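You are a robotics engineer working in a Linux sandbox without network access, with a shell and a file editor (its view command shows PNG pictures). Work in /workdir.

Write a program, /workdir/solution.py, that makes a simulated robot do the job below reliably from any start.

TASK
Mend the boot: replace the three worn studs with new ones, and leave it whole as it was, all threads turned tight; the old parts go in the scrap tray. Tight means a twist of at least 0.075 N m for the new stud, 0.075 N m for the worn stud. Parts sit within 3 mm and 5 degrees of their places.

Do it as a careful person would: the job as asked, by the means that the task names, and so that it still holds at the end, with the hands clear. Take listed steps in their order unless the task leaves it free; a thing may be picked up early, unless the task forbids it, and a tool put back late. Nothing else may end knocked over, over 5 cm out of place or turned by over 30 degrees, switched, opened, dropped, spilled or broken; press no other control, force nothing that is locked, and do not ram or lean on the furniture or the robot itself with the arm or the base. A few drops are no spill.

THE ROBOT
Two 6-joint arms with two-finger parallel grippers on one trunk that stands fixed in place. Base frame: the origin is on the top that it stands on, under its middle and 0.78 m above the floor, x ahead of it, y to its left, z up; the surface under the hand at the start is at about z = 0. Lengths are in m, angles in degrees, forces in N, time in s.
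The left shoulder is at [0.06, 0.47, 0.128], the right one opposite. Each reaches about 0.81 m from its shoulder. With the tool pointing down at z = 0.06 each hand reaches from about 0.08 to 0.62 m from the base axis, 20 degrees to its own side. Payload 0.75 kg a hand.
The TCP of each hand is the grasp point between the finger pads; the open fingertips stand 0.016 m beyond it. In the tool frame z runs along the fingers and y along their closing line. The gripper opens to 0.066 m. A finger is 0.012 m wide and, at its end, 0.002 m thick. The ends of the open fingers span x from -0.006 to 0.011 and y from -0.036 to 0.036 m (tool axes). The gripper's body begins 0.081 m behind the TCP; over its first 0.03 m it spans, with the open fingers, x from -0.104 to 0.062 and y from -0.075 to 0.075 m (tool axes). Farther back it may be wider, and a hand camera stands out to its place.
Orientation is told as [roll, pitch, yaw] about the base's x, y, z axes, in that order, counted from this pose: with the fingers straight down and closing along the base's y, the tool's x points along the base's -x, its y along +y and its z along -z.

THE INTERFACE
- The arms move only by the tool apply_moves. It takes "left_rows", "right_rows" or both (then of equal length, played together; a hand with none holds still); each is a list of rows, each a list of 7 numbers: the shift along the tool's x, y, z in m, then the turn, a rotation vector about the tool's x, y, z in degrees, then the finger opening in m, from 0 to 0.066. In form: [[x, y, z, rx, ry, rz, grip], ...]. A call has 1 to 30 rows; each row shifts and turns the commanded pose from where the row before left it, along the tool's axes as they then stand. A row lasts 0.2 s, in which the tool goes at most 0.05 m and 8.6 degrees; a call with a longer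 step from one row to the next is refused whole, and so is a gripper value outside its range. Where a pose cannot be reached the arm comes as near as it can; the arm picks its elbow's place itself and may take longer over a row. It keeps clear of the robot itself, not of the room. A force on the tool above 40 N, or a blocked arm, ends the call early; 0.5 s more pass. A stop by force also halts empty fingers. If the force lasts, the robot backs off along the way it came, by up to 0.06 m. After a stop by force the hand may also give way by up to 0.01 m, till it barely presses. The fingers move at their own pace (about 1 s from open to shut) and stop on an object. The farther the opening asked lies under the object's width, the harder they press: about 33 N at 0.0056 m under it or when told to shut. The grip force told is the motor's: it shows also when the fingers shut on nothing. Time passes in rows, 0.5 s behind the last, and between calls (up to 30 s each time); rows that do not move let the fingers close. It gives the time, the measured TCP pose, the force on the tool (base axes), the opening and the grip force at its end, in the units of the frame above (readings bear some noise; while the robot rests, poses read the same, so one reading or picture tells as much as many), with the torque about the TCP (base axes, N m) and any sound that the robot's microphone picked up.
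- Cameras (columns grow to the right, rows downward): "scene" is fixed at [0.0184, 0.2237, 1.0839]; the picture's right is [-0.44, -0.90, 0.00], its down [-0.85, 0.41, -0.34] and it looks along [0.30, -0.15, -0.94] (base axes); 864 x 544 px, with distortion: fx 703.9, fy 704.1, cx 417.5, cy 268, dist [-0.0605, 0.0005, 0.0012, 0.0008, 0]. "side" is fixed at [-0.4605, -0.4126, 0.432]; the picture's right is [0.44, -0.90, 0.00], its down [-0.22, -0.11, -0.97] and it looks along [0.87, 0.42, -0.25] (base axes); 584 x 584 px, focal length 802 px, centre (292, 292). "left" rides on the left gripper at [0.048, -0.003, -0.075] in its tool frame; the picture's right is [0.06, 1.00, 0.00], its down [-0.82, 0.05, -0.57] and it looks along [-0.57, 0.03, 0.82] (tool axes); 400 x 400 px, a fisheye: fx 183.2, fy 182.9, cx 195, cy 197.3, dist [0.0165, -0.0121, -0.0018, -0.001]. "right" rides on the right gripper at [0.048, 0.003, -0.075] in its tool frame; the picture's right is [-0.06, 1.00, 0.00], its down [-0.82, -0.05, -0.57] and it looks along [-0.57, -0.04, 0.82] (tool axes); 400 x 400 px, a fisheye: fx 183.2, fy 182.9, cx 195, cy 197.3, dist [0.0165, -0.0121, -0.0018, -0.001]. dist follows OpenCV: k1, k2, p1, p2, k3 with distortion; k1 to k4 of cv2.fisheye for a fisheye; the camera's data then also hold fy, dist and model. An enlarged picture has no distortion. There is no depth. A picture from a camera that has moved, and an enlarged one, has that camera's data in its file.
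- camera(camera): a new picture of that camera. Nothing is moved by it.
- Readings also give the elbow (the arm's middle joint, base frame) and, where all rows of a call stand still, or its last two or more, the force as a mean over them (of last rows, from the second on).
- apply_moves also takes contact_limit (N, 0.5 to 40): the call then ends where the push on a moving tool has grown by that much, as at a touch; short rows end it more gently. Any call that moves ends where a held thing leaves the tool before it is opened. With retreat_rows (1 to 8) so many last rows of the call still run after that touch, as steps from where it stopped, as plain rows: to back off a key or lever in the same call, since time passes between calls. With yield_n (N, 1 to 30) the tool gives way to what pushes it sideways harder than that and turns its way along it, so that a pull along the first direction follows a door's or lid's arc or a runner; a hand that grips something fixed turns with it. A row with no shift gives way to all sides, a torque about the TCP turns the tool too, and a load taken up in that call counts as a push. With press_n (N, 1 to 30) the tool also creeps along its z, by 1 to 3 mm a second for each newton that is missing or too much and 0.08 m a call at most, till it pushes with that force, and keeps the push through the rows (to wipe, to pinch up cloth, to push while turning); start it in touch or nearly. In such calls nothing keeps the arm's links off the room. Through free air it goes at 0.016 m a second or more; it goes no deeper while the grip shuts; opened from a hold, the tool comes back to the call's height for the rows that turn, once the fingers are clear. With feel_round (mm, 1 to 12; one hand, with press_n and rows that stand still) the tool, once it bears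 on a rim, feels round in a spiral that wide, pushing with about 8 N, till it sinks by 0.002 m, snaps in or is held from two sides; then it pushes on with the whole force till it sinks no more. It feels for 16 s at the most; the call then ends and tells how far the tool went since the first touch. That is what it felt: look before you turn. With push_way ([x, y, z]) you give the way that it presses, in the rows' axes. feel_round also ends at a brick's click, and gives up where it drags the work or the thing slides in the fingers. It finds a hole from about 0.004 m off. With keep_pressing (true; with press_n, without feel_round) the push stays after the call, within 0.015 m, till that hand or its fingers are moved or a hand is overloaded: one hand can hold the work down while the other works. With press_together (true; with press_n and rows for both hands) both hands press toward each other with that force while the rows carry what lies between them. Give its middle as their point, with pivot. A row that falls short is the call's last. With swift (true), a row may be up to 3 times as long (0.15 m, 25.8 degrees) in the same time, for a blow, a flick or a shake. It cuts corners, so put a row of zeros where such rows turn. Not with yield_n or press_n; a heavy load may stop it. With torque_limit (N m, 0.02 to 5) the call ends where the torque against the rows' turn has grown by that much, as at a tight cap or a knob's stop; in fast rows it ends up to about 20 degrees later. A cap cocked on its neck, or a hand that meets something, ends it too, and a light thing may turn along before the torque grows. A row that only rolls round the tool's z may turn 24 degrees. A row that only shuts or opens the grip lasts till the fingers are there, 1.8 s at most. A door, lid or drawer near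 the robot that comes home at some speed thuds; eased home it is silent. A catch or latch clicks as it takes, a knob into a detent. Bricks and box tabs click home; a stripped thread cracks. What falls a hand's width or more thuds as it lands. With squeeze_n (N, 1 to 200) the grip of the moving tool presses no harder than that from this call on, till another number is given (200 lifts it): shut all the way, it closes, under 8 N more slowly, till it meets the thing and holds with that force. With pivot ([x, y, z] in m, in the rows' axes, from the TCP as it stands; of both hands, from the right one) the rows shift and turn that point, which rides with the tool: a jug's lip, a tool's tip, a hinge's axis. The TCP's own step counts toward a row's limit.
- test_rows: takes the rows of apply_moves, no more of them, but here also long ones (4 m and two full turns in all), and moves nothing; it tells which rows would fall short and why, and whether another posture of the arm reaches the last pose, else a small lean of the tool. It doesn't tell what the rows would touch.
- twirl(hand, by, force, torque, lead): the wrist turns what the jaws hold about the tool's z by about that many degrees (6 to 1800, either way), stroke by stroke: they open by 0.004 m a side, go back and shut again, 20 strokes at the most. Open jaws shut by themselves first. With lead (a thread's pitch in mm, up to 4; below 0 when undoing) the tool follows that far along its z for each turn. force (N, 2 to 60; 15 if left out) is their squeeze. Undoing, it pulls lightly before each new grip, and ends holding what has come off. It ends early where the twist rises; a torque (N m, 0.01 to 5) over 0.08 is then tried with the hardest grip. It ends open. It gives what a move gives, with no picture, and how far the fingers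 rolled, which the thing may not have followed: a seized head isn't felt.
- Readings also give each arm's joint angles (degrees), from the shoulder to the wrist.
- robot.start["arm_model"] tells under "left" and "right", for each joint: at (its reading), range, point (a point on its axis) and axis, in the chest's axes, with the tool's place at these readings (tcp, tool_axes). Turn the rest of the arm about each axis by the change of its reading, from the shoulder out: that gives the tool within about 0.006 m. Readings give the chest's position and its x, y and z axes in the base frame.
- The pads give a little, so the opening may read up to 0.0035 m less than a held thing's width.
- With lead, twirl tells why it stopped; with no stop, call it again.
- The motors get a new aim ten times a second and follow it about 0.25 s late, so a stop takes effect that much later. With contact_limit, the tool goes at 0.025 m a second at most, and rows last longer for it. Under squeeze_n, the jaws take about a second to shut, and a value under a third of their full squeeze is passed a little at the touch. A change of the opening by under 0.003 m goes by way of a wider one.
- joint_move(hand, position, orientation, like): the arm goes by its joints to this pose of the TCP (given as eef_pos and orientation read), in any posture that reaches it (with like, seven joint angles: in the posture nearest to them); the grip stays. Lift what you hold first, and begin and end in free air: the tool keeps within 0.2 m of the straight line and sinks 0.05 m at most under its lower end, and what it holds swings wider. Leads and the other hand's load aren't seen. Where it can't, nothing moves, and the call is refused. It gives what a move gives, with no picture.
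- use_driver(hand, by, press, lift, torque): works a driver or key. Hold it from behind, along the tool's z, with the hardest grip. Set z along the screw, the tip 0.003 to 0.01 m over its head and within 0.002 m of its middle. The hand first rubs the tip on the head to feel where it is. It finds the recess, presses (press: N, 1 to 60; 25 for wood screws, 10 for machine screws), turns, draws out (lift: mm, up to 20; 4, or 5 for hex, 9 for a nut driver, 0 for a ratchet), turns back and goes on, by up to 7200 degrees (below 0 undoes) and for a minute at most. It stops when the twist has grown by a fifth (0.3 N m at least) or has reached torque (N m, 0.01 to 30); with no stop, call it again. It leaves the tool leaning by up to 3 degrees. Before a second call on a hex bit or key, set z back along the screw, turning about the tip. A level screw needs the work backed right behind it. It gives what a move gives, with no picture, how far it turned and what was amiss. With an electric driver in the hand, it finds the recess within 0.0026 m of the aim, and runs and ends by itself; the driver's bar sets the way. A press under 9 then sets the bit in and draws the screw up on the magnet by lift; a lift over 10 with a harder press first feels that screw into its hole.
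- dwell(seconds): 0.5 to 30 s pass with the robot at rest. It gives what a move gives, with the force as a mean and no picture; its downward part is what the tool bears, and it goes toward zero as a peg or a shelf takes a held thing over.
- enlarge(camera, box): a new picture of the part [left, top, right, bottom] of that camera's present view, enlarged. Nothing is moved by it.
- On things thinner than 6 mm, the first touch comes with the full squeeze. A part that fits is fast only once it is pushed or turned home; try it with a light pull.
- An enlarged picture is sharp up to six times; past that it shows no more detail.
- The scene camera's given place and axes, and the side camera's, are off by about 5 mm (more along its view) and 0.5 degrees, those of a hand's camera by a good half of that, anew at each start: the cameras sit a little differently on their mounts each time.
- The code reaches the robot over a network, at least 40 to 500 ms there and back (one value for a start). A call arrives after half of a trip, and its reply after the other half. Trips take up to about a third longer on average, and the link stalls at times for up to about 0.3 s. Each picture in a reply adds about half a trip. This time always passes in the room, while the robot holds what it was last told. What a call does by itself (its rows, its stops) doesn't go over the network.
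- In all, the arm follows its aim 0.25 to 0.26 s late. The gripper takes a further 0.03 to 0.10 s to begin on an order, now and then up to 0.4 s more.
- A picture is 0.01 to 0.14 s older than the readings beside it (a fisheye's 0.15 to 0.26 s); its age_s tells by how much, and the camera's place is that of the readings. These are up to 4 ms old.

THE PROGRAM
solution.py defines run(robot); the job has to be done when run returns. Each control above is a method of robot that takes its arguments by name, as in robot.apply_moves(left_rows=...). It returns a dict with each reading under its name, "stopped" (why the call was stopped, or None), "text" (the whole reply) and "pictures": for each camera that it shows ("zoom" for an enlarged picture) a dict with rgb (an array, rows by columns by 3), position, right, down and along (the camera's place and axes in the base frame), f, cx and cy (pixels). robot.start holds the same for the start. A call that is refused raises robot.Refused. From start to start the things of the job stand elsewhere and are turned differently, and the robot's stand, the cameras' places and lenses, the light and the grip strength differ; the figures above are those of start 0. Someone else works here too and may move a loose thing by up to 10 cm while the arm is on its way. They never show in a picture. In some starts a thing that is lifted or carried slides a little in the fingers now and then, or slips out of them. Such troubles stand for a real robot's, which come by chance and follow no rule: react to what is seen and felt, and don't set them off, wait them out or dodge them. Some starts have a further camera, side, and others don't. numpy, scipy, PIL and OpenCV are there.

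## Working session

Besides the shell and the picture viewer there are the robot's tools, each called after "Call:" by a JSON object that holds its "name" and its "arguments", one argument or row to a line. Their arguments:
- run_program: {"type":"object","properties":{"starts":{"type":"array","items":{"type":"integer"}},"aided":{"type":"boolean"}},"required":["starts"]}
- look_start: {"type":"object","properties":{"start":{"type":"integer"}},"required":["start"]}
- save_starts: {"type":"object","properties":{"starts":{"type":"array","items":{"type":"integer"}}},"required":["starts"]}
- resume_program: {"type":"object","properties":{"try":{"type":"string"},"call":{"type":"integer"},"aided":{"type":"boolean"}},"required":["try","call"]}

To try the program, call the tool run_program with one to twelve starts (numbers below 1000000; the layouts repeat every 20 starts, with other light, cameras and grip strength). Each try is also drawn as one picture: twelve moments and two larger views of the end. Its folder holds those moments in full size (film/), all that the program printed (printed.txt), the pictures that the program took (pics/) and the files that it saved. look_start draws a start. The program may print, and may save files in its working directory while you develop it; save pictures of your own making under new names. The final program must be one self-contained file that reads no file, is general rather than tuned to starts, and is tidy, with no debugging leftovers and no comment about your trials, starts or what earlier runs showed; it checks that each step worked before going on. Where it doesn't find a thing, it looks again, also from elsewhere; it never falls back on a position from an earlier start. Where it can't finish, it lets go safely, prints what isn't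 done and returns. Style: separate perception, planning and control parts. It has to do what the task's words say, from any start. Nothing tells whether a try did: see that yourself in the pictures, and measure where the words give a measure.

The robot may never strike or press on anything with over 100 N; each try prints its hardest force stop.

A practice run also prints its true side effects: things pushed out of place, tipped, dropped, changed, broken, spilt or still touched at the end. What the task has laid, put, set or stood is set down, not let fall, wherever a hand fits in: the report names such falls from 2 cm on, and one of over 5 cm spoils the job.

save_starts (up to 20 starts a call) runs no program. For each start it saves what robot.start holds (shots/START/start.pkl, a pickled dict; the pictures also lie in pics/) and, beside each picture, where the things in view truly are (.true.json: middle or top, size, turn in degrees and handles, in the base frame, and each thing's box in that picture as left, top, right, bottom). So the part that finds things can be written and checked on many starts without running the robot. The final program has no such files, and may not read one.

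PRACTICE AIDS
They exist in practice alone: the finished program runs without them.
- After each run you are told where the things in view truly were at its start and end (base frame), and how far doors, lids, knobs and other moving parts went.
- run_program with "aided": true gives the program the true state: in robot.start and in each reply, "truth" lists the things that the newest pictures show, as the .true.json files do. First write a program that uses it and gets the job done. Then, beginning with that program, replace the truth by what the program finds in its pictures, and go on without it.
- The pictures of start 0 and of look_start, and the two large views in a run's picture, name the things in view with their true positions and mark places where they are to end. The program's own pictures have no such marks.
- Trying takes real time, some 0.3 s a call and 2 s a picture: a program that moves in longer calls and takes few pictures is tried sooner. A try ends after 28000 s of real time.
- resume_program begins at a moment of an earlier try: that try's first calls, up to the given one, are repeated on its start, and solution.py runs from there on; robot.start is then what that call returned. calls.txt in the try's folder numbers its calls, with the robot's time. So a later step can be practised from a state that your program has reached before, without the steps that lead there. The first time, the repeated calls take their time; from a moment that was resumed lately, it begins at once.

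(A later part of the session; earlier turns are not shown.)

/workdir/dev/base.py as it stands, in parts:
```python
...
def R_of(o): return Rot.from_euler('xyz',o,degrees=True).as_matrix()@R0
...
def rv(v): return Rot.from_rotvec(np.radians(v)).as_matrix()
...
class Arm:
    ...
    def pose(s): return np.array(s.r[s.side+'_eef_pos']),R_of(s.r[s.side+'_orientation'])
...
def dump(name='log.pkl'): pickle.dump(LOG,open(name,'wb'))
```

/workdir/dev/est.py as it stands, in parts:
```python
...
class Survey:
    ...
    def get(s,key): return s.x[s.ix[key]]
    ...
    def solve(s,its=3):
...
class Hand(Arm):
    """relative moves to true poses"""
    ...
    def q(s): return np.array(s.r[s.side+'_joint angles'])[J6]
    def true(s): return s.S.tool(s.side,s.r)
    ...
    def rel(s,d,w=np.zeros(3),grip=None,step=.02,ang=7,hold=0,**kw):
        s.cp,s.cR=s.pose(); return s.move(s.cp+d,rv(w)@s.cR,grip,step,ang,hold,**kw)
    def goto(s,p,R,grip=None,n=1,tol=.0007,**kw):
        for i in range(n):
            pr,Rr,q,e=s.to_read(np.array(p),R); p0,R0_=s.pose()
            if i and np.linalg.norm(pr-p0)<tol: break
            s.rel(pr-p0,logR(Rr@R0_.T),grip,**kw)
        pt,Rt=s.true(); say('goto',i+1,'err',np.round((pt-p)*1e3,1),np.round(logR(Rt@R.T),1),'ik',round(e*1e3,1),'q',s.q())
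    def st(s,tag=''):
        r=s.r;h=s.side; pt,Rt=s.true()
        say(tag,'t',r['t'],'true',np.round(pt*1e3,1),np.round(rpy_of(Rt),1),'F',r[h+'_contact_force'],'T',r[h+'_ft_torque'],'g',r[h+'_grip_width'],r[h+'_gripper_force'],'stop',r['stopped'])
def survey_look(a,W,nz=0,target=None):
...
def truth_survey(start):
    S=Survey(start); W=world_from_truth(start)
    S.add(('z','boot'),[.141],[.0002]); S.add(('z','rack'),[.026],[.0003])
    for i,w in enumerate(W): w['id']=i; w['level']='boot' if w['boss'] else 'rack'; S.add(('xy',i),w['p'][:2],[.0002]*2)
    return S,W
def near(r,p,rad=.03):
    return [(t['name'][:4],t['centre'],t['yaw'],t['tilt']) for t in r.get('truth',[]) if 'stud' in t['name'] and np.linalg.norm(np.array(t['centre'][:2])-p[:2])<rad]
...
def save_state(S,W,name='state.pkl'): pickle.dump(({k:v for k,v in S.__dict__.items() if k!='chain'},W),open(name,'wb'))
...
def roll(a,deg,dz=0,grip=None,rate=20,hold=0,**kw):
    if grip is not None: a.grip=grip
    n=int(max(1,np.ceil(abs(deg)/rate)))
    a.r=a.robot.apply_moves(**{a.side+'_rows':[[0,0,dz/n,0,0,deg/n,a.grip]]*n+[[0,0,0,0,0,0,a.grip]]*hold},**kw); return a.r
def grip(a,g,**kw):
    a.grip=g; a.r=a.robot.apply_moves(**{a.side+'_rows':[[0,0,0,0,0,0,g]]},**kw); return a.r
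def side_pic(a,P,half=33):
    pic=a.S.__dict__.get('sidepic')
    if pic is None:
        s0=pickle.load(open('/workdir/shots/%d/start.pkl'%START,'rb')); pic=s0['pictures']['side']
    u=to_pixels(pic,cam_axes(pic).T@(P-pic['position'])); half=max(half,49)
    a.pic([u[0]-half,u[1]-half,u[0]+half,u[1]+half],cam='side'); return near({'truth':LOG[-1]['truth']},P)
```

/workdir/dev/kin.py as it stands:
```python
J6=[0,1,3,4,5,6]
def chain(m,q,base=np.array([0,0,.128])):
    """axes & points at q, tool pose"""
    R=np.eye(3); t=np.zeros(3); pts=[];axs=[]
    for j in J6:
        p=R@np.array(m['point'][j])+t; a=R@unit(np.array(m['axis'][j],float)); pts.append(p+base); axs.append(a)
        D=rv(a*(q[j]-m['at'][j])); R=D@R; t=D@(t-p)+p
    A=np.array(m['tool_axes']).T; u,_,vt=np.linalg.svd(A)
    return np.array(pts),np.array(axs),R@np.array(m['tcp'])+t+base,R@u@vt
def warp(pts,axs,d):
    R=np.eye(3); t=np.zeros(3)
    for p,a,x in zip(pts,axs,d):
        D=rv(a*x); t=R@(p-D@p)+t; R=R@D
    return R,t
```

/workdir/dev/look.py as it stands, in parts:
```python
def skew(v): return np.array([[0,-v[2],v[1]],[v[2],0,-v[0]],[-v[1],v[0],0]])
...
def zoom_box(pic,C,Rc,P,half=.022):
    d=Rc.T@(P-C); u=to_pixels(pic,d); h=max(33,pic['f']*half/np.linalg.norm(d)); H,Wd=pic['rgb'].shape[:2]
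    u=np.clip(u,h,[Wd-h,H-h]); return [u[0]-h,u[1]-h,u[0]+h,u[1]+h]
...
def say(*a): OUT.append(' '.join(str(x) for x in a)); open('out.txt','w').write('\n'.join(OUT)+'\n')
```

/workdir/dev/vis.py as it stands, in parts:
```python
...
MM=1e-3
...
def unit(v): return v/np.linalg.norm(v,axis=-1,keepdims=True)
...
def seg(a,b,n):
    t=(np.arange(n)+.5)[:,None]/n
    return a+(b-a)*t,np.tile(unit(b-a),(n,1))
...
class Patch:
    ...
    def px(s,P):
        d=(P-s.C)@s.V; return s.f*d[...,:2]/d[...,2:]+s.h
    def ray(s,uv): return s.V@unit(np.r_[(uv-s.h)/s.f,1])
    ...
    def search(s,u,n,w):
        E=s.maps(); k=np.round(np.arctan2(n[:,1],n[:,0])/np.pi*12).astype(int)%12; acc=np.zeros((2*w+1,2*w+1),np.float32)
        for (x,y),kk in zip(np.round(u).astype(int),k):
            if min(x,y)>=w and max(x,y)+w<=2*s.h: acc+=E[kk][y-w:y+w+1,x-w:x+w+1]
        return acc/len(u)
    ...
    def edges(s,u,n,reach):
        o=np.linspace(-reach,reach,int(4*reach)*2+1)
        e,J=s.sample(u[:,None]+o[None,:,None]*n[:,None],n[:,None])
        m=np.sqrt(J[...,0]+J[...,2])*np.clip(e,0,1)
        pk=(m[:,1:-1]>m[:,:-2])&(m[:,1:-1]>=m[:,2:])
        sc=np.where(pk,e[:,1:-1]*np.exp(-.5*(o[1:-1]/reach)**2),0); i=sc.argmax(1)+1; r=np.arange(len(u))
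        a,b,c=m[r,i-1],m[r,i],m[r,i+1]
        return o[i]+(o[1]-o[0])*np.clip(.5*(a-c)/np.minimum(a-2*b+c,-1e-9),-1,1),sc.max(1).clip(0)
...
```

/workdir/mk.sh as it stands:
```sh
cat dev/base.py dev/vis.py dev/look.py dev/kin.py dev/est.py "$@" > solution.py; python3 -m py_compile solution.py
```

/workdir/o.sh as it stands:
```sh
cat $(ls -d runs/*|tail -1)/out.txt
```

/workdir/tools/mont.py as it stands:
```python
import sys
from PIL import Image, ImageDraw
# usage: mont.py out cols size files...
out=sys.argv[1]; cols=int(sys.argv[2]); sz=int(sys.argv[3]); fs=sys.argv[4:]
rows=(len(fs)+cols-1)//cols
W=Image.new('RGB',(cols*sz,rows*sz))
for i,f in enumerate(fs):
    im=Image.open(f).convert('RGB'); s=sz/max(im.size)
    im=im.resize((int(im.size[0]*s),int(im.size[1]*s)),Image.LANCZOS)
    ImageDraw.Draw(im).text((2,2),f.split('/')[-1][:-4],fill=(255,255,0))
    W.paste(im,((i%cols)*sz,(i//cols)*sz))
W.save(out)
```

View /workdir/pics/m.png

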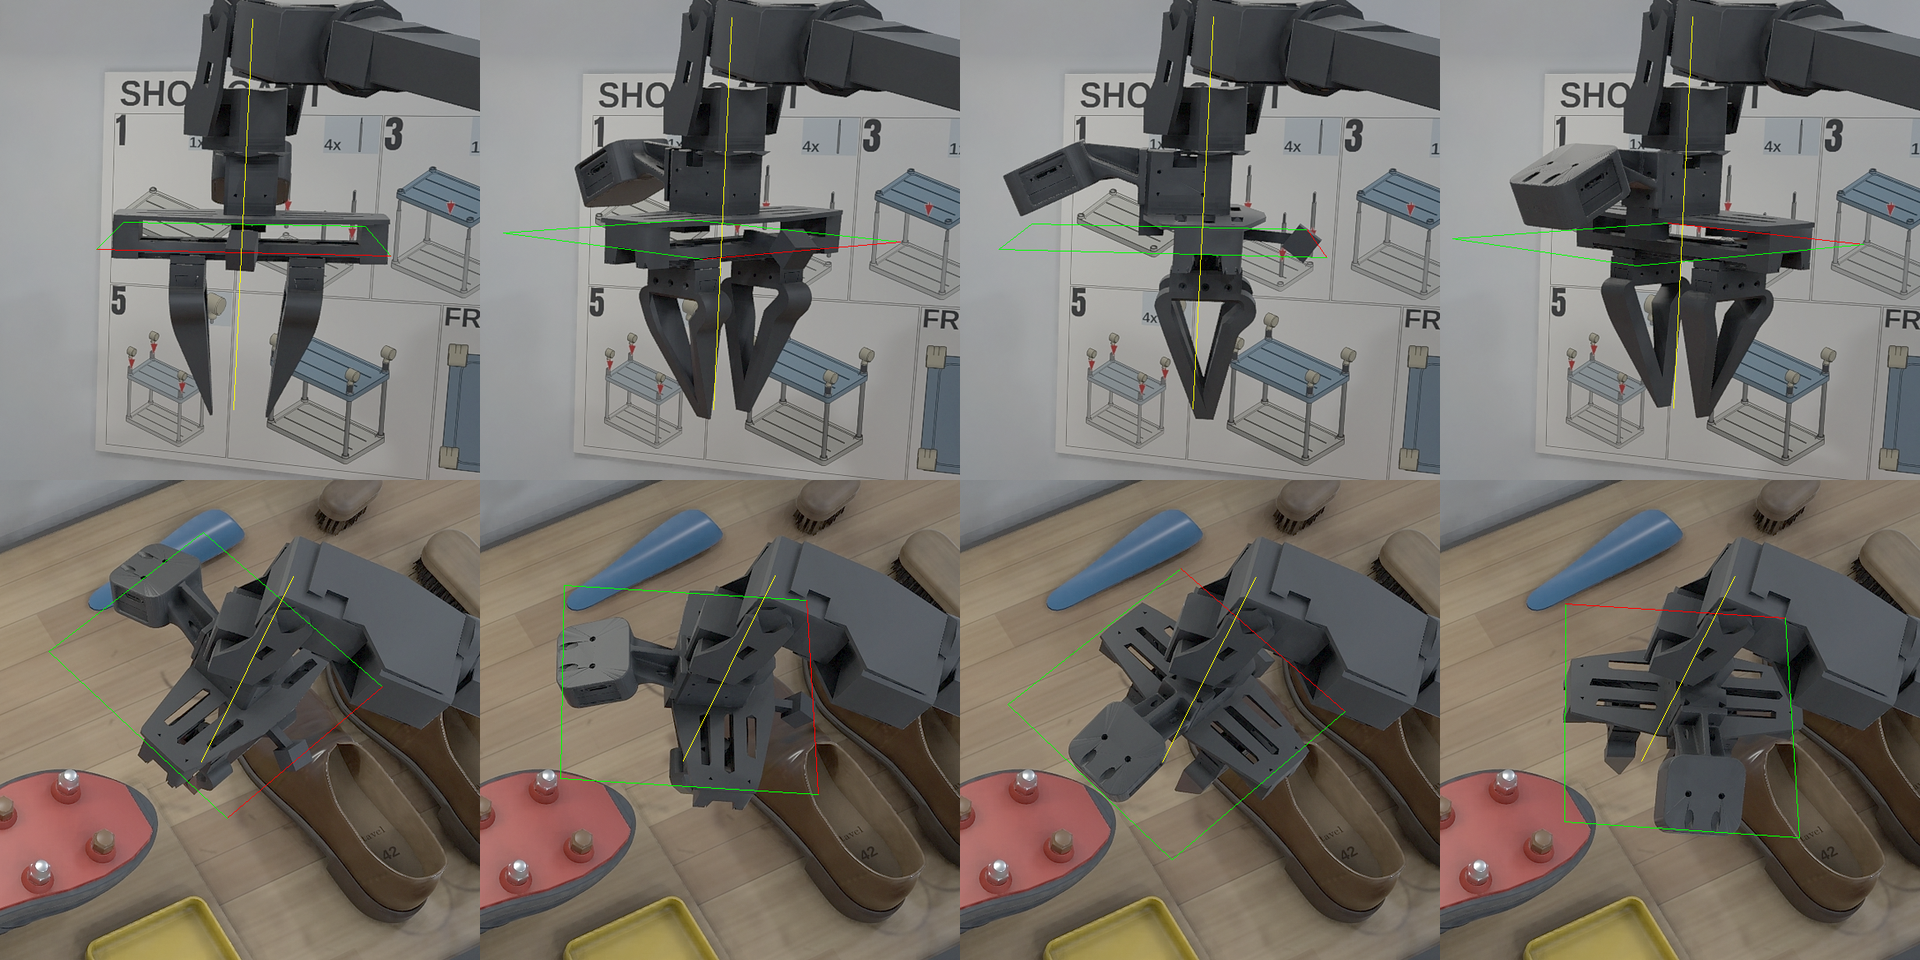

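```bash
cd /workdir; cat >> dev/est.py <<'EOF'
def finger_edges(s,w):
    y=s*w/2/MM
    segs=[seg(np.array(a),np.array(b),14) for a,b in [((8.43,y,16.5),(-1.16,y,16.6)),((-1.16,y,16.6),(-8.28,y+s*2.03,-3.5)),((8.43,y+s*2.7,16.5),(12.07,y+s*10.8,-1.5))]]
    return np.vstack([p for p,_ in segs])*MM,np.vstack([t for _,t in segs])
def finger_cal(a,dbg=None):
    S=a.S;h=a.side;w=a.r[h+'_grip_width']; m=S.get((h,'mount')); C=S.mount[h][0]+m[:3]; Rc=rv(m[3:])@S.mount[h][1]
    rows=[];rhs=[]
    for s in (-1,1):
        P,T=finger_edges(s,w); ref=P.mean(0)
        pic=a.pic(zoom_box(a.full,C,Rc,ref,.024),tag='fing')
        pa=Patch(pic,C,Rc,ref,34,4); u=pa.px(P); t=unit(pa.px(P+T*1e-4)-u); n=np.stack([-t[:,1],t[:,0]],1)
        acc=pa.search(u,n,44); iy,ix=np.unravel_index(acc.argmax(),acc.shape); sh=np.array([ix-44.,iy-44.])
        for it in range(3):
            Cn=C-(pa.ray(pa.h+sh)-pa.V[:,2])*pa.D; u=pa.px(P+C-Cn)
            off,wt=pa.edges(u,n,3.); wt=wt/(1+off**2); sh=sh+np.linalg.lstsq(n*wt[:,None],off*wt,rcond=None)[0]
        B=pa.V[:,:2].T; G=np.hstack([-B/pa.D,B@skew(pa.V[:,2])*np.pi/180]); sig=.00012/pa.D
        rows.append(G/sig); rhs.append((B@pa.ray(pa.h+sh)+G@m)/sig); say('finger',round(acc.max(),2),sh/4)
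    G=np.vstack(rows); y=np.concatenate(rhs); val=np.linalg.lstsq(G,y,rcond=None)[0]
    t=np.linalg.lstsq(G[:,:3],y-G[:,3:]@m[3:],rcond=None)[0]; say('finger-only mount',t*1e3,'was',m[:3]*1e3)
    S.direct.append(((h,'mount'),val,G)); S.solve()
def Rtool(yaw,lean=np.zeros(3)): return rv(lean)@R_of([0,0,yaw])
def yaw_of(R): return np.degrees(np.arctan2(-R[0,1],R[1,1]))
def roll_to(a,q6,grip_=None,**kw):
    sgn=1 if a.side=='right' else -1
    return roll(a,sgn*(q6-a.q()[5]),grip=grip_,**kw)
def tip_pos(a):
    p,R=a.true(); return p+R[:,2]*.012
def go_tip(a,P,R,grip=None,**kw): a.goto(np.array(P)-R[:,2]*.012,R,grip,**kw)
EOF
cat > dev/e6.py <<'EOF'
START=0
def run(robot):
    S,W=truth_survey(robot.start)
    a=Hand(robot,'right',S); P=W[0]['p']
    a.goto(P+[0,0,.08],R_of([0,0,30]),.066); survey_look(a,W,3,0); finger_cal(a)
    a.goto(P+[0,0,.045],R_of([0,0,-90]),.04); survey_look(a,W,2,0)
    go_tip(a,P+[0,0,.025],R_of([0,0,-90]),.028,n=3)
    go_tip(a,P+[0,0,.0085],R_of([0,0,-90]),.028,n=6,step=.005); a.st('down'); say(side_pic(a,P))
    for k in range(11):
        grip(a,0,squeeze_n=20); g=a.r['right_grip_width']
        roll(a,-240,-.00067); a.st('undo %d %.4f'%(k,g)); say(near(a.r,P))
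        if k>=7:
            z0=a.pose()[0][2]; roll(a,0,-.007,hold=2); a.st('pull'); say(a.r['right_mean force'],near(a.r,P))
            if a.pose()[0][2]-z0>.003: break
            roll(a,0,.007)
        grip(a,.027); roll(a,240)
    a.rel(np.array([0,0,.04]),step=.01); W[0]['kind']='socket'
    a.goto([.26,-.19,.21],R_of([0,0,170])); a.goto([.26,-.19,.048],R_of([0,0,170]),n=2); a.st('tray'); grip(a,.03); say(near(a.r,np.array([.26,-.19])))
    a.goto([.25,-.19,.19],R_of([0,0,150]),.04); Q=W[6]['p']
    a.goto(Q+[0,0,.16],R_of([0,0,150])); a.goto(Q+[0,0,.06],R_of([0,0,150])); survey_look(a,W,2,6)
    go_tip(a,Q+[0,0,.028],R_of([0,0,150]),.028,n=3)
    go_tip(a,Q+[0,0,.008],R_of([0,0,150]),.028,n=6,step=.005); a.st('down'); say(side_pic(a,Q+[0,0,.06],100))
    grip(a,0,squeeze_n=20); a.st('shut'); say(near(a.r,Q)); a.pic([150,130,240,220],tag='held')
    p,R=a.true(); S.inhand=R.T@(Q-p); say('inhand',S.inhand)
    a.rel(np.array([0,0,.02]),step=.004); a.st('lift'); say(near(a.r,Q)); W[6]['kind']='gone'; a.pic([150,130,240,220],tag='held'); say(side_pic(a,Q+[0,0,.02]))
    a.goto(Q+[0,0,.18],R_of([0,0,150]))
    a.goto(P+[0,0,.06],R_of([0,0,170])); survey_look(a,W,2); a.pic([150,130,240,220],tag='held'); say(near(a.r,P))
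    save_state(S,W); dump()
EOF
sh mk.sh dev/e6.py
```

```text
(no output)
```

Call:
{"name": "run_program", "arguments": {
  "starts": [0],
  "aided": true
}}

```text
start 0: the program ran to its end; ended at 137 s after 95 calls; force stops 0; side effects: stud is still touched; picture: runs/009_start0/film.png
truly, at the start (base frame, m): new stud middle [0.405, 0.035, 0.148], turned 180.0 degrees; new stud middle [0.255, 0.09, 0.032], turned 180.0 degrees; new stud middle [0.255, 0.043, 0.032], turned 180.0 degrees; new stud middle [0.35, -0.091, 0.148], turned 180.0 degrees; new stud middle [0.412, -0.151, 0.148], turned 180.0 degrees; new stud middle [0.255, -0.004, 0.032], turned 180.0 degrees; worn stud middle [0.36, 0.035, 0.145], turned 180.0 degrees; worn stud middle [0.414, -0.091, 0.145], turned 180.0 degrees; worn stud middle [0.352, -0.151, 0.145], turned 180.0 degrees; scrap tray top [0.268, -0.19, 0.016], turned 180.0 degrees; black football boot middle [0.383, -0.071, 0.078], turned 180.0 degrees; scrap tray middle [0.268, -0.19, 0.023], turned 180.0 degrees; iron last middle [0.33, -0.07, 0.051], turned 180.0 degrees; microfibre cloth middle [0.37, 0.57, 0.006]; sponge middle [0.29, 0.3, 0.016]; nail brush middle [0.45, 0.3, 0.017], turned 10.0 degrees
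truly, at the end (base frame, m): new stud middle [0.404, 0.035, 0.148], turned 180.0 degrees; new stud middle [0.255, 0.09, 0.032], turned 180.0 degrees; new stud middle [0.255, 0.043, 0.032], turned 180.0 degrees; new stud middle [0.35, -0.091, 0.148], turned 180.0 degrees; new stud middle [0.412, -0.151, 0.148], turned 180.0 degrees; new stud middle [0.356, -0.151, 0.187], turned -176.0 degrees; worn stud middle [0.359, 0.035, 0.145], turned 180.0 degrees; worn stud middle [0.414, -0.091, 0.145], turned 180.0 degrees; worn stud middle [0.257, -0.187, 0.026], turned 50.0 degrees; scrap tray top [0.268, -0.19, 0.016], turned 180.0 degrees; black football boot middle [0.383, -0.071, 0.078], turned 180.0 degrees; scrap tray middle [0.268, -0.19, 0.023], turned 180.0 degrees; iron last middle [0.33, -0.07, 0.051], turned 180.0 degrees; loafer middle [0.36, -0.42, 0.042], turned 0.0 degrees; microfibre cloth middle [0.37, 0.57, 0.006]; sponge middle [0.29, 0.3, 0.016]
truly, parts that move: middle drawer of the bench slides from 0 (shut) to 360 (open) mm: 0 at the start, 0 to 0 on the way, 0 at the end
```

```bash
cd /workdir; sh o.sh; d=$(ls -d runs/*|tail -1); tail -1 $d/calls.txt;  python3 tools/mont.py pics/m.png 5 380 $(ls $d/pics/*zoom.png | tail -10)
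```

```text
goto 1 err [-1.2  0.   5.4] [ 0.1 -0.3 -0.2] ik 0.0 q [47.7 14.3 71.5 -0.1 93.9 17.8]
  look {0: 0.5, 1: 1.3, 2: 2.1, 3: 0.5, 6: 1.3, 7: 1.4, 8: 0.3} resid [ 0.   -0.01 -0.    0.01  0.01 -0.  ] mount [ 0.1 -2.6  0.3 -0.2  0.   0. ] sd [2.7 2.8 2.8]
finger 0.87 [-0.4171 -1.6477]
finger 0.81 [ 0.1189 -1.7707]
finger-only mount [-1.6789 -2.5139  0.0259] was [ 0.1112 -2.5821  0.3312]
goto 1 err [ 1.4 -0.2 -0.7] [ 0.5 -0.2  0.4] ik 0.0 q [ 49.2  15.5  78.2  -5.3  86.8 137. ]
  look {0: 0.2, 1: 0.2, 2: 0.4, 3: 0.4, 6: 0.1} resid [-0.08  0.05  0.02  0.04  0.04 -0.  ] mount [-2.  -2.  -0.1  0.   0.2  0.2] sd [0.3 0.3 0.2]
goto 3 err [-0.8  0.3 -2.2] [-0.2  0.3 -0. ] ik 0.0 q [ 49.5  16.3  78.8  -5.6  86.5 138. ]
goto 3 err [-0.4 -0.1 -0.5] [ 0.1 -0.2 -0.1] ik 0.0 q [ 49.5  16.3  81.7  -5.7  83.2 138. ]
down t 15.9 true [ 351.6 -151.1  161. ] [  0.2   0.1 -90.1] F [0.6, 1.7, 1.2] T [-0.15, 0.09, 0.01] g 0.0279 0.0 stop None
[('worn', [0.352, -0.151, 0.145], 180.0, 0)]
undo 0 0.0182 t 20.6 true [ 352.2 -151.3  161.3] [ -0.2   0.  149.5] F [-0.4, -1.5, 5.1] T [0.16, 0.05, 0.03] g 0.0156 18.3 stop None
[('worn', [0.352, -0.151, 0.145], 29.0, 0)]
undo 1 0.0159 t 29.0 true [ 352.6 -151.6  161.2] [ -0.2   0.  149.5] F [0.7, -0.9, -2.0] T [0.1, 0.06, -0.05] g 0.0159 17.2 stop None
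[('worn', [0.352, -0.151, 0.146], -91.0, 0)]
undo 2 0.0156 t 37.3 true [ 351.8 -150.6  162.1] [ -0.   -0.1 149.7] F [-1.5, -1.1, -0.8] T [0.22, -0.04, -0.01] g 0.0156 18.5 stop None
[('worn', [0.352, -0.151, 0.147], 149.0, 0)]
undo 3 0.0158 t 45.7 true [ 352.4 -151.3  162.1] [ -0.    0.  149.5] F [0.1, 0.1, 0.0] T [0.11, -0.05, -0.02] g 0.0158 17.5 stop None
[('worn', [0.352, -0.151, 0.147], 29.0, 0)]
undo 4 0.0158 t 54.1 true [ 351.4 -150.5  163. ] [  0.1  -0.1 149.7] F [1.0, 0.5, 1.6] T [0.13, -0.02, -0.03] g 0.0158 19.0 stop None
[('worn', [0.352, -0.151, 0.148], -90.0, 0)]
undo 5 0.0156 t 62.5 true [ 351.7 -150.9  164. ] [  0.1   0.  149.8] F [0.1, -0.5, 0.7] T [0.11, -0.08, 0.02] g 0.0156 17.6 stop None
[('worn', [0.352, -0.151, 0.149], 150.0, 0)]
undo 6 0.0157 t 71.2 true [ 351.3 -150.3  164.7] [  0.2   0.  149.7] F [-2.2, -0.9, -0.1] T [0.16, 0.01, -0.04] g 0.0157 17.7 stop None
[('worn', [0.352, -0.151, 0.149], 30.0, 0)]
undo 7 0.0159 t 79.7 true [ 351.8 -150.5  165.9] [  0.2   0.  149.6] F [-1.3, -0.9, -2.3] T [0.16, -0.11, 0.01] g 0.0156 17.2 stop None
[('worn', [0.352, -0.151, 0.15], -91.0, 0)]
pull t 80.9 true [ 351.8 -150.3  166.1] [  0.6   0.  149.8] F [0.7, -0.1, -15.4] T [0.21, -0.19, 0.01] g 0.0158 17.9 stop None
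[0.66, 0.32, -15.66] [('worn', [0.352, -0.151, 0.15], -90.0, 0)]
undo 8 0.0156 t 90.1 true [ 352.8 -151.2  166.3] [  0.4   0.1 149.7] F [2.7, 1.5, -0.2] T [-0.12, -0.03, -0.03] g 0.0156 19.3 stop None
[('worn', [0.352, -0.151, 0.151], 149.0, 0)]
pull t 91.3 true [ 352.8 -151.1  166.7] [  0.8   0.  149.9] F [1.2, 0.0, -13.9] T [0.15, -0.3, 0.01] g 0.0156 19.3 stop None
[0.79, -1.05, -14.25] [('worn', [0.352, -0.151, 0.151], 150.0, 0)]
undo 9 0.0157 t 100.6 true [ 352.8 -151.5  165.4] [  0.7  -0.1 149.7] F [0.6, -1.0, -4.0] T [0.17, -0.14, 0.02] g 0.0157 17.3 stop None
[('worn', [0.351, -0.151, 0.152], 29.0, 1)]
pull t 101.8 true [ 351.2 -151.3  170.4] [  1.1  -0.1 150. ] F [-2.1, -1.9, -3.0] T [0.11, -0.14, 0.0] g 0.0157 18.1 stop None
[-1.74, -2.32, -3.14] [('worn', [0.35, -0.151, 0.156], 29.0, 1)]
goto 1 err [1.2 0.  5.1] [ 0.8 -0.5 -0.4] ik 0.0 q [  56.2   -2.    94.8   -5.8   87.4 -114.9]
goto 2 err [-1.7  1.3  0.3] [ 0.2 -0.   0.3] ik 0.0 q [  56.7    8.5  115.9   -5.7   56.7 -115.1]
tray t 108.3 true [ 258.3 -188.7   48.3] [ -0.2   0.  170.3] F [-0.3, 0.7, 1.7] T [-0.16, 0.02, 0.03] g 0.0157 17.6 stop None
[('worn', [0.257, -0.187, 0.026], 50.0, 0)]
goto 1 err [ 0.  -2.3 -8.9] [-1.1  1.1 -0.1] ik 0.0 q [ 57.4  -1.4 100.6  -5.5  83.4 -94.2]
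goto 1 err [2.4 0.4 8.8] [ 0.8 -0.7  0.1] ik 0.0 q [ 69.1  32.7  49.8  -6.1  98.1 -82.6]
goto 1 err [0.1 0.7 6.2] [ 0.3 -0.4 -0.1] ik 0.0 q [ 69.4  33.8  67.6  -6.1  79.7 -82. ]
  look {6: 0.8} resid [-0.3  -0.14  0.06 -0.07  0.18  0.05] mount [-1.9 -2.1 -0.  -0.1  0.1  0.2] sd [0.3 0.3 0.2]
goto 3 err [ 0.1  0.1 -2.8] [-0.1  0.2  0.1] ik 0.0 q [ 69.1  35.7  70.4  -5.6  75.6 -82.8]
goto 6 err [0.3 0.6 1.1] [ 0.2  0.  -0.2] ik 0.0 q [ 69.   36.7  72.   -5.5  72.8 -82.6]
down t 126.0 true [255.3  -3.5  47.1] [ -0.1  -0.1 149.8] F [-1.0, 0.7, 14.3] T [-0.46, 0.11, -0.07] g 0.0289 3.3 stop None
[('new ', [0.255, -0.004, 0.032], 180.0, 0)]
shut t 127.4 true [255.2  -3.5  47. ] [ -0.1  -0.2 149.8] F [-2.3, -1.3, 11.9] T [-0.32, 0.11, -0.06] g 0.0178 18.7 stop None
[('new ', [0.255, -0.005, 0.032], 180.0, 0)]
inhand [0.0001 0.0006 0.0211]
lift t 129.4 true [254.7  -3.7  52.4] [  0.5  -0.1 150.2] F [0.6, 1.1, -4.7] T [0.29, -0.12, 0.02] g 0.0178 17.9 stop None
[('new ', [0.254, -0.005, 0.038], -180.0, 1)]
[('new ', [0.254, -0.005, 0.038], -180.0, 1)]
goto 1 err [ 3.3 -2.   1.1] [-0.3  0.1 -0.4] ik 0.0 q [ 68.7  34.3  45.2  -5.8 102.5 -82.7]
goto 1 err [ 0.9  2.1 -2.6] [-0.4  0.6 -0.2] ik 0.0 q [  49.3   16.8   73.9   -5.4   91.1 -122.2]
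  look {1: 0.1, 2: 0.9, 3: 1.1, 4: 0.3, 5: 0.5} resid [ 0.13 -0.08  0.12  0.06 -0.07 -0.05] mount [-1.8 -1.8 -0.1  0.1  0.1  0.2] sd [0.2 0.2 0.2]
[('new ', [0.356, -0.151, 0.187], -175.0, 0)]
95 136.7 s enlarge
```

View /workdir/pics/m.png

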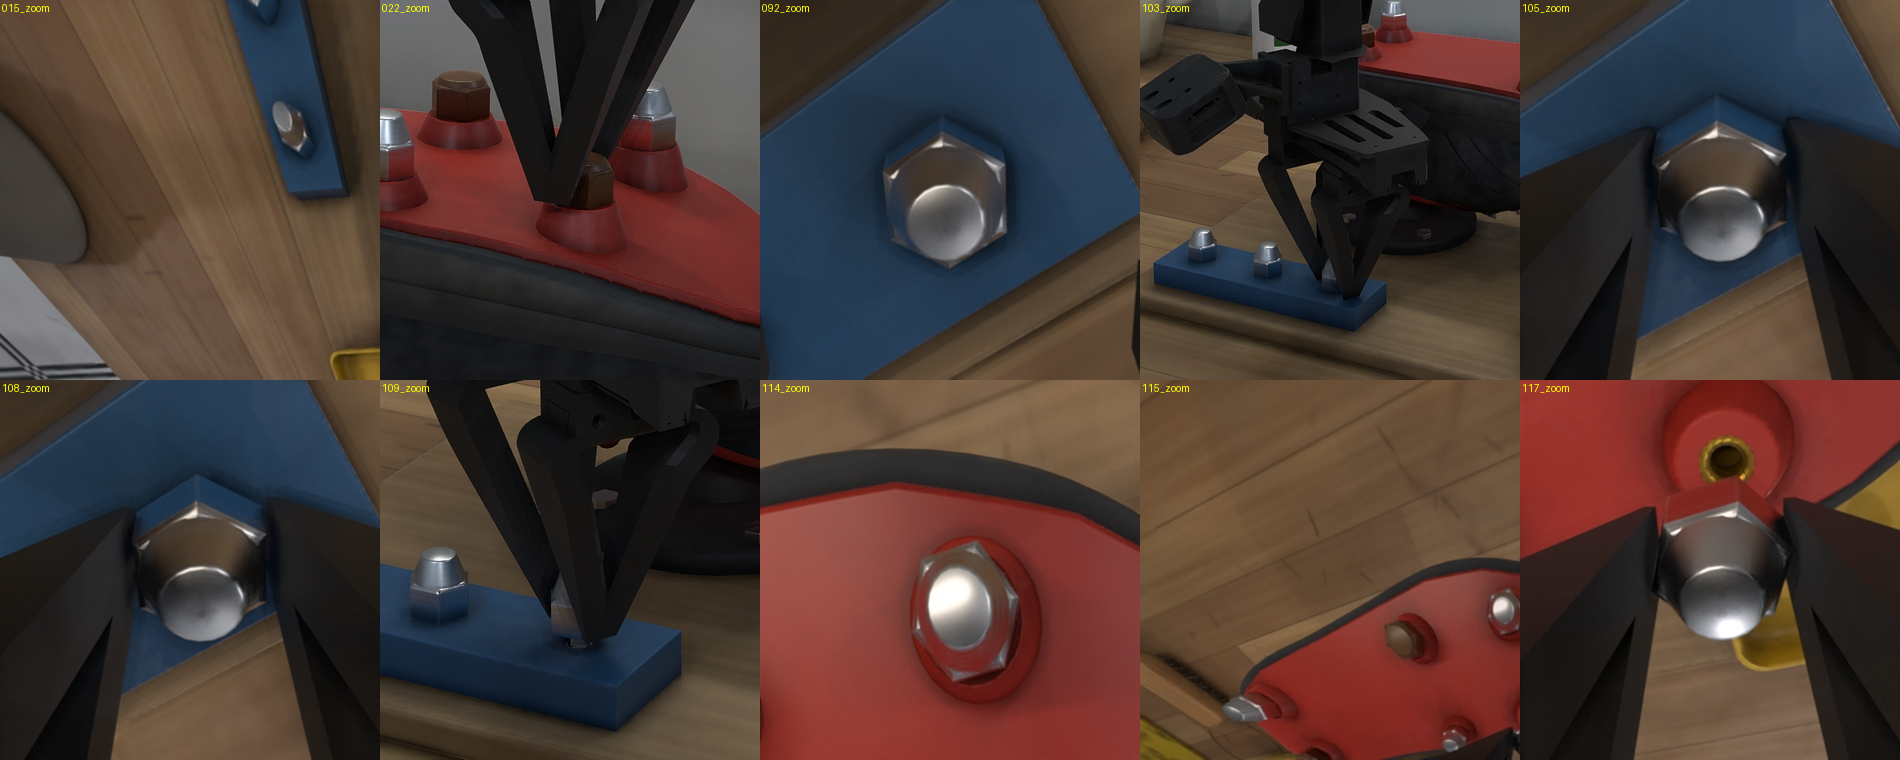

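```bash
cd /workdir && ls -la . dev tools runs && cat mk.sh o.sh && wc -l dev/*.py
```

```text
.:
total 76
drwxr-xr-x  9 agent agent  4096 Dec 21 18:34 .
drwxr-xr-x 22 root  root   4096 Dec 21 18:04 ..
drwxr-xr-x  2 agent agent  4096 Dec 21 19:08 __pycache__
drwxr-xr-x  2 agent agent  4096 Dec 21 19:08 dev
-rw-r--r--  1 agent agent   115 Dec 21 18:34 mk.sh
-rw-r--r--  1 agent agent    36 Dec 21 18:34 o.sh
drwxr-xr-x  2 agent agent  4096 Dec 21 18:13 pics
drwxr-xr-x 10 agent agent  4096 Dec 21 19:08 runs
drwxr-xr-x 22 agent agent  4096 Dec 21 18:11 shots
-rw-r--r--  1 agent agent 28710 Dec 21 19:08 solution.py
drwxr-xr-x  3 agent agent  4096 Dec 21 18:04 start0
drwxr-xr-x  2 agent agent  4096 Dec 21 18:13 tools

dev:
total 812
drwxr-xr-x 2 agent agent   4096 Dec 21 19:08 .
drwxr-xr-x 9 agent agent   4096 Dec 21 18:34 ..
-rw-r--r-- 1 agent agent 734487 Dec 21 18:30 O.pkl
-rw-r--r-- 1 agent agent   2346 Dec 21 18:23 base.py
-rw-r--r-- 1 agent agent    895 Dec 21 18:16 e1.py
-rw-r--r-- 1 agent agent   1159 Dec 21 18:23 e2.py
-rw-r--r-- 1 agent agent   1272 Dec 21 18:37 e3.py
-rw-r--r-- 1 agent agent    829 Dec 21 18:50 e4.py
-rw-r--r-- 1 agent agent    588 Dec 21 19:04 e5.py
-rw-r--r-- 1 agent agent   1823 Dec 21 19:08 e6.py
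-rw-r--r-- 1 agent agent  10990 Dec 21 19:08 est.py
-rw-r--r-- 1 agent agent    601 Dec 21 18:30 kin.py
-rw-r--r-- 1 agent agent   4197 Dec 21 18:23 look.py
-rw-r--r-- 1 agent agent   1471 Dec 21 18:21 t1.py
-rw-r--r-- 1 agent agent    872 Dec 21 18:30 t2.py
-rw-r--r-- 1 agent agent   2260 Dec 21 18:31 t3.py
-rw-r--r-- 1 agent agent   2283 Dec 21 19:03 t4.py
-rw-r--r-- 1 agent agent    711 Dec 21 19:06 t5.py
-rw-r--r-- 1 agent agent   8753 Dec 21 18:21 vis.py

runs:
total 40
drwxr-xr-x 10 agent agent 4096 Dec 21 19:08 .
drwxr-xr-x  9 agent agent 4096 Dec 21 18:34 ..
drwxr-xr-x  4 agent agent 4096 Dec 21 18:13 002_start0
drwxr-xr-x  4 agent agent 4096 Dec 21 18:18 003_start0
drwxr-xr-x  4 agent agent 4096 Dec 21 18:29 004_start1
drwxr-xr-x  4 agent agent 4096 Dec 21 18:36 005_start0
drwxr-xr-x  4 agent agent 4096 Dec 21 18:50 006_start0
drwxr-xr-x  4 agent agent 4096 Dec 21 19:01 007_start0
drwxr-xr-x  4 agent agent 4096 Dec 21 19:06 008_start0
drwxr-xr-x  4 agent agent 4096 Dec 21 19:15 009_start0

tools:
total 12
drwxr-xr-x 2 agent agent 4096 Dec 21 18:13 .
drwxr-xr-x 9 agent agent 4096 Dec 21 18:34 ..
-rw-r--r-- 1 agent agent  506 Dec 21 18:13 mont.py
cat dev/base.py dev/vis.py dev/look.py dev/kin.py dev/est.py "$@" > solution.py; python3 -m py_compile solution.py
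cat $(ls -d runs/*|tail -1)/out.txt
   42 dev/base.py
   19 dev/e1.py
   25 dev/e2.py
   21 dev/e3.py
   17 dev/e4.py
   12 dev/e5.py
   28 dev/e6.py
  179 dev/est.py
   14 dev/kin.py
   70 dev/look.py
   22 dev/t1.py
   14 dev/t2.py
   38 dev/t3.py
   35 dev/t4.py
   12 dev/t5.py
  162 dev/vis.py
  710 total
```

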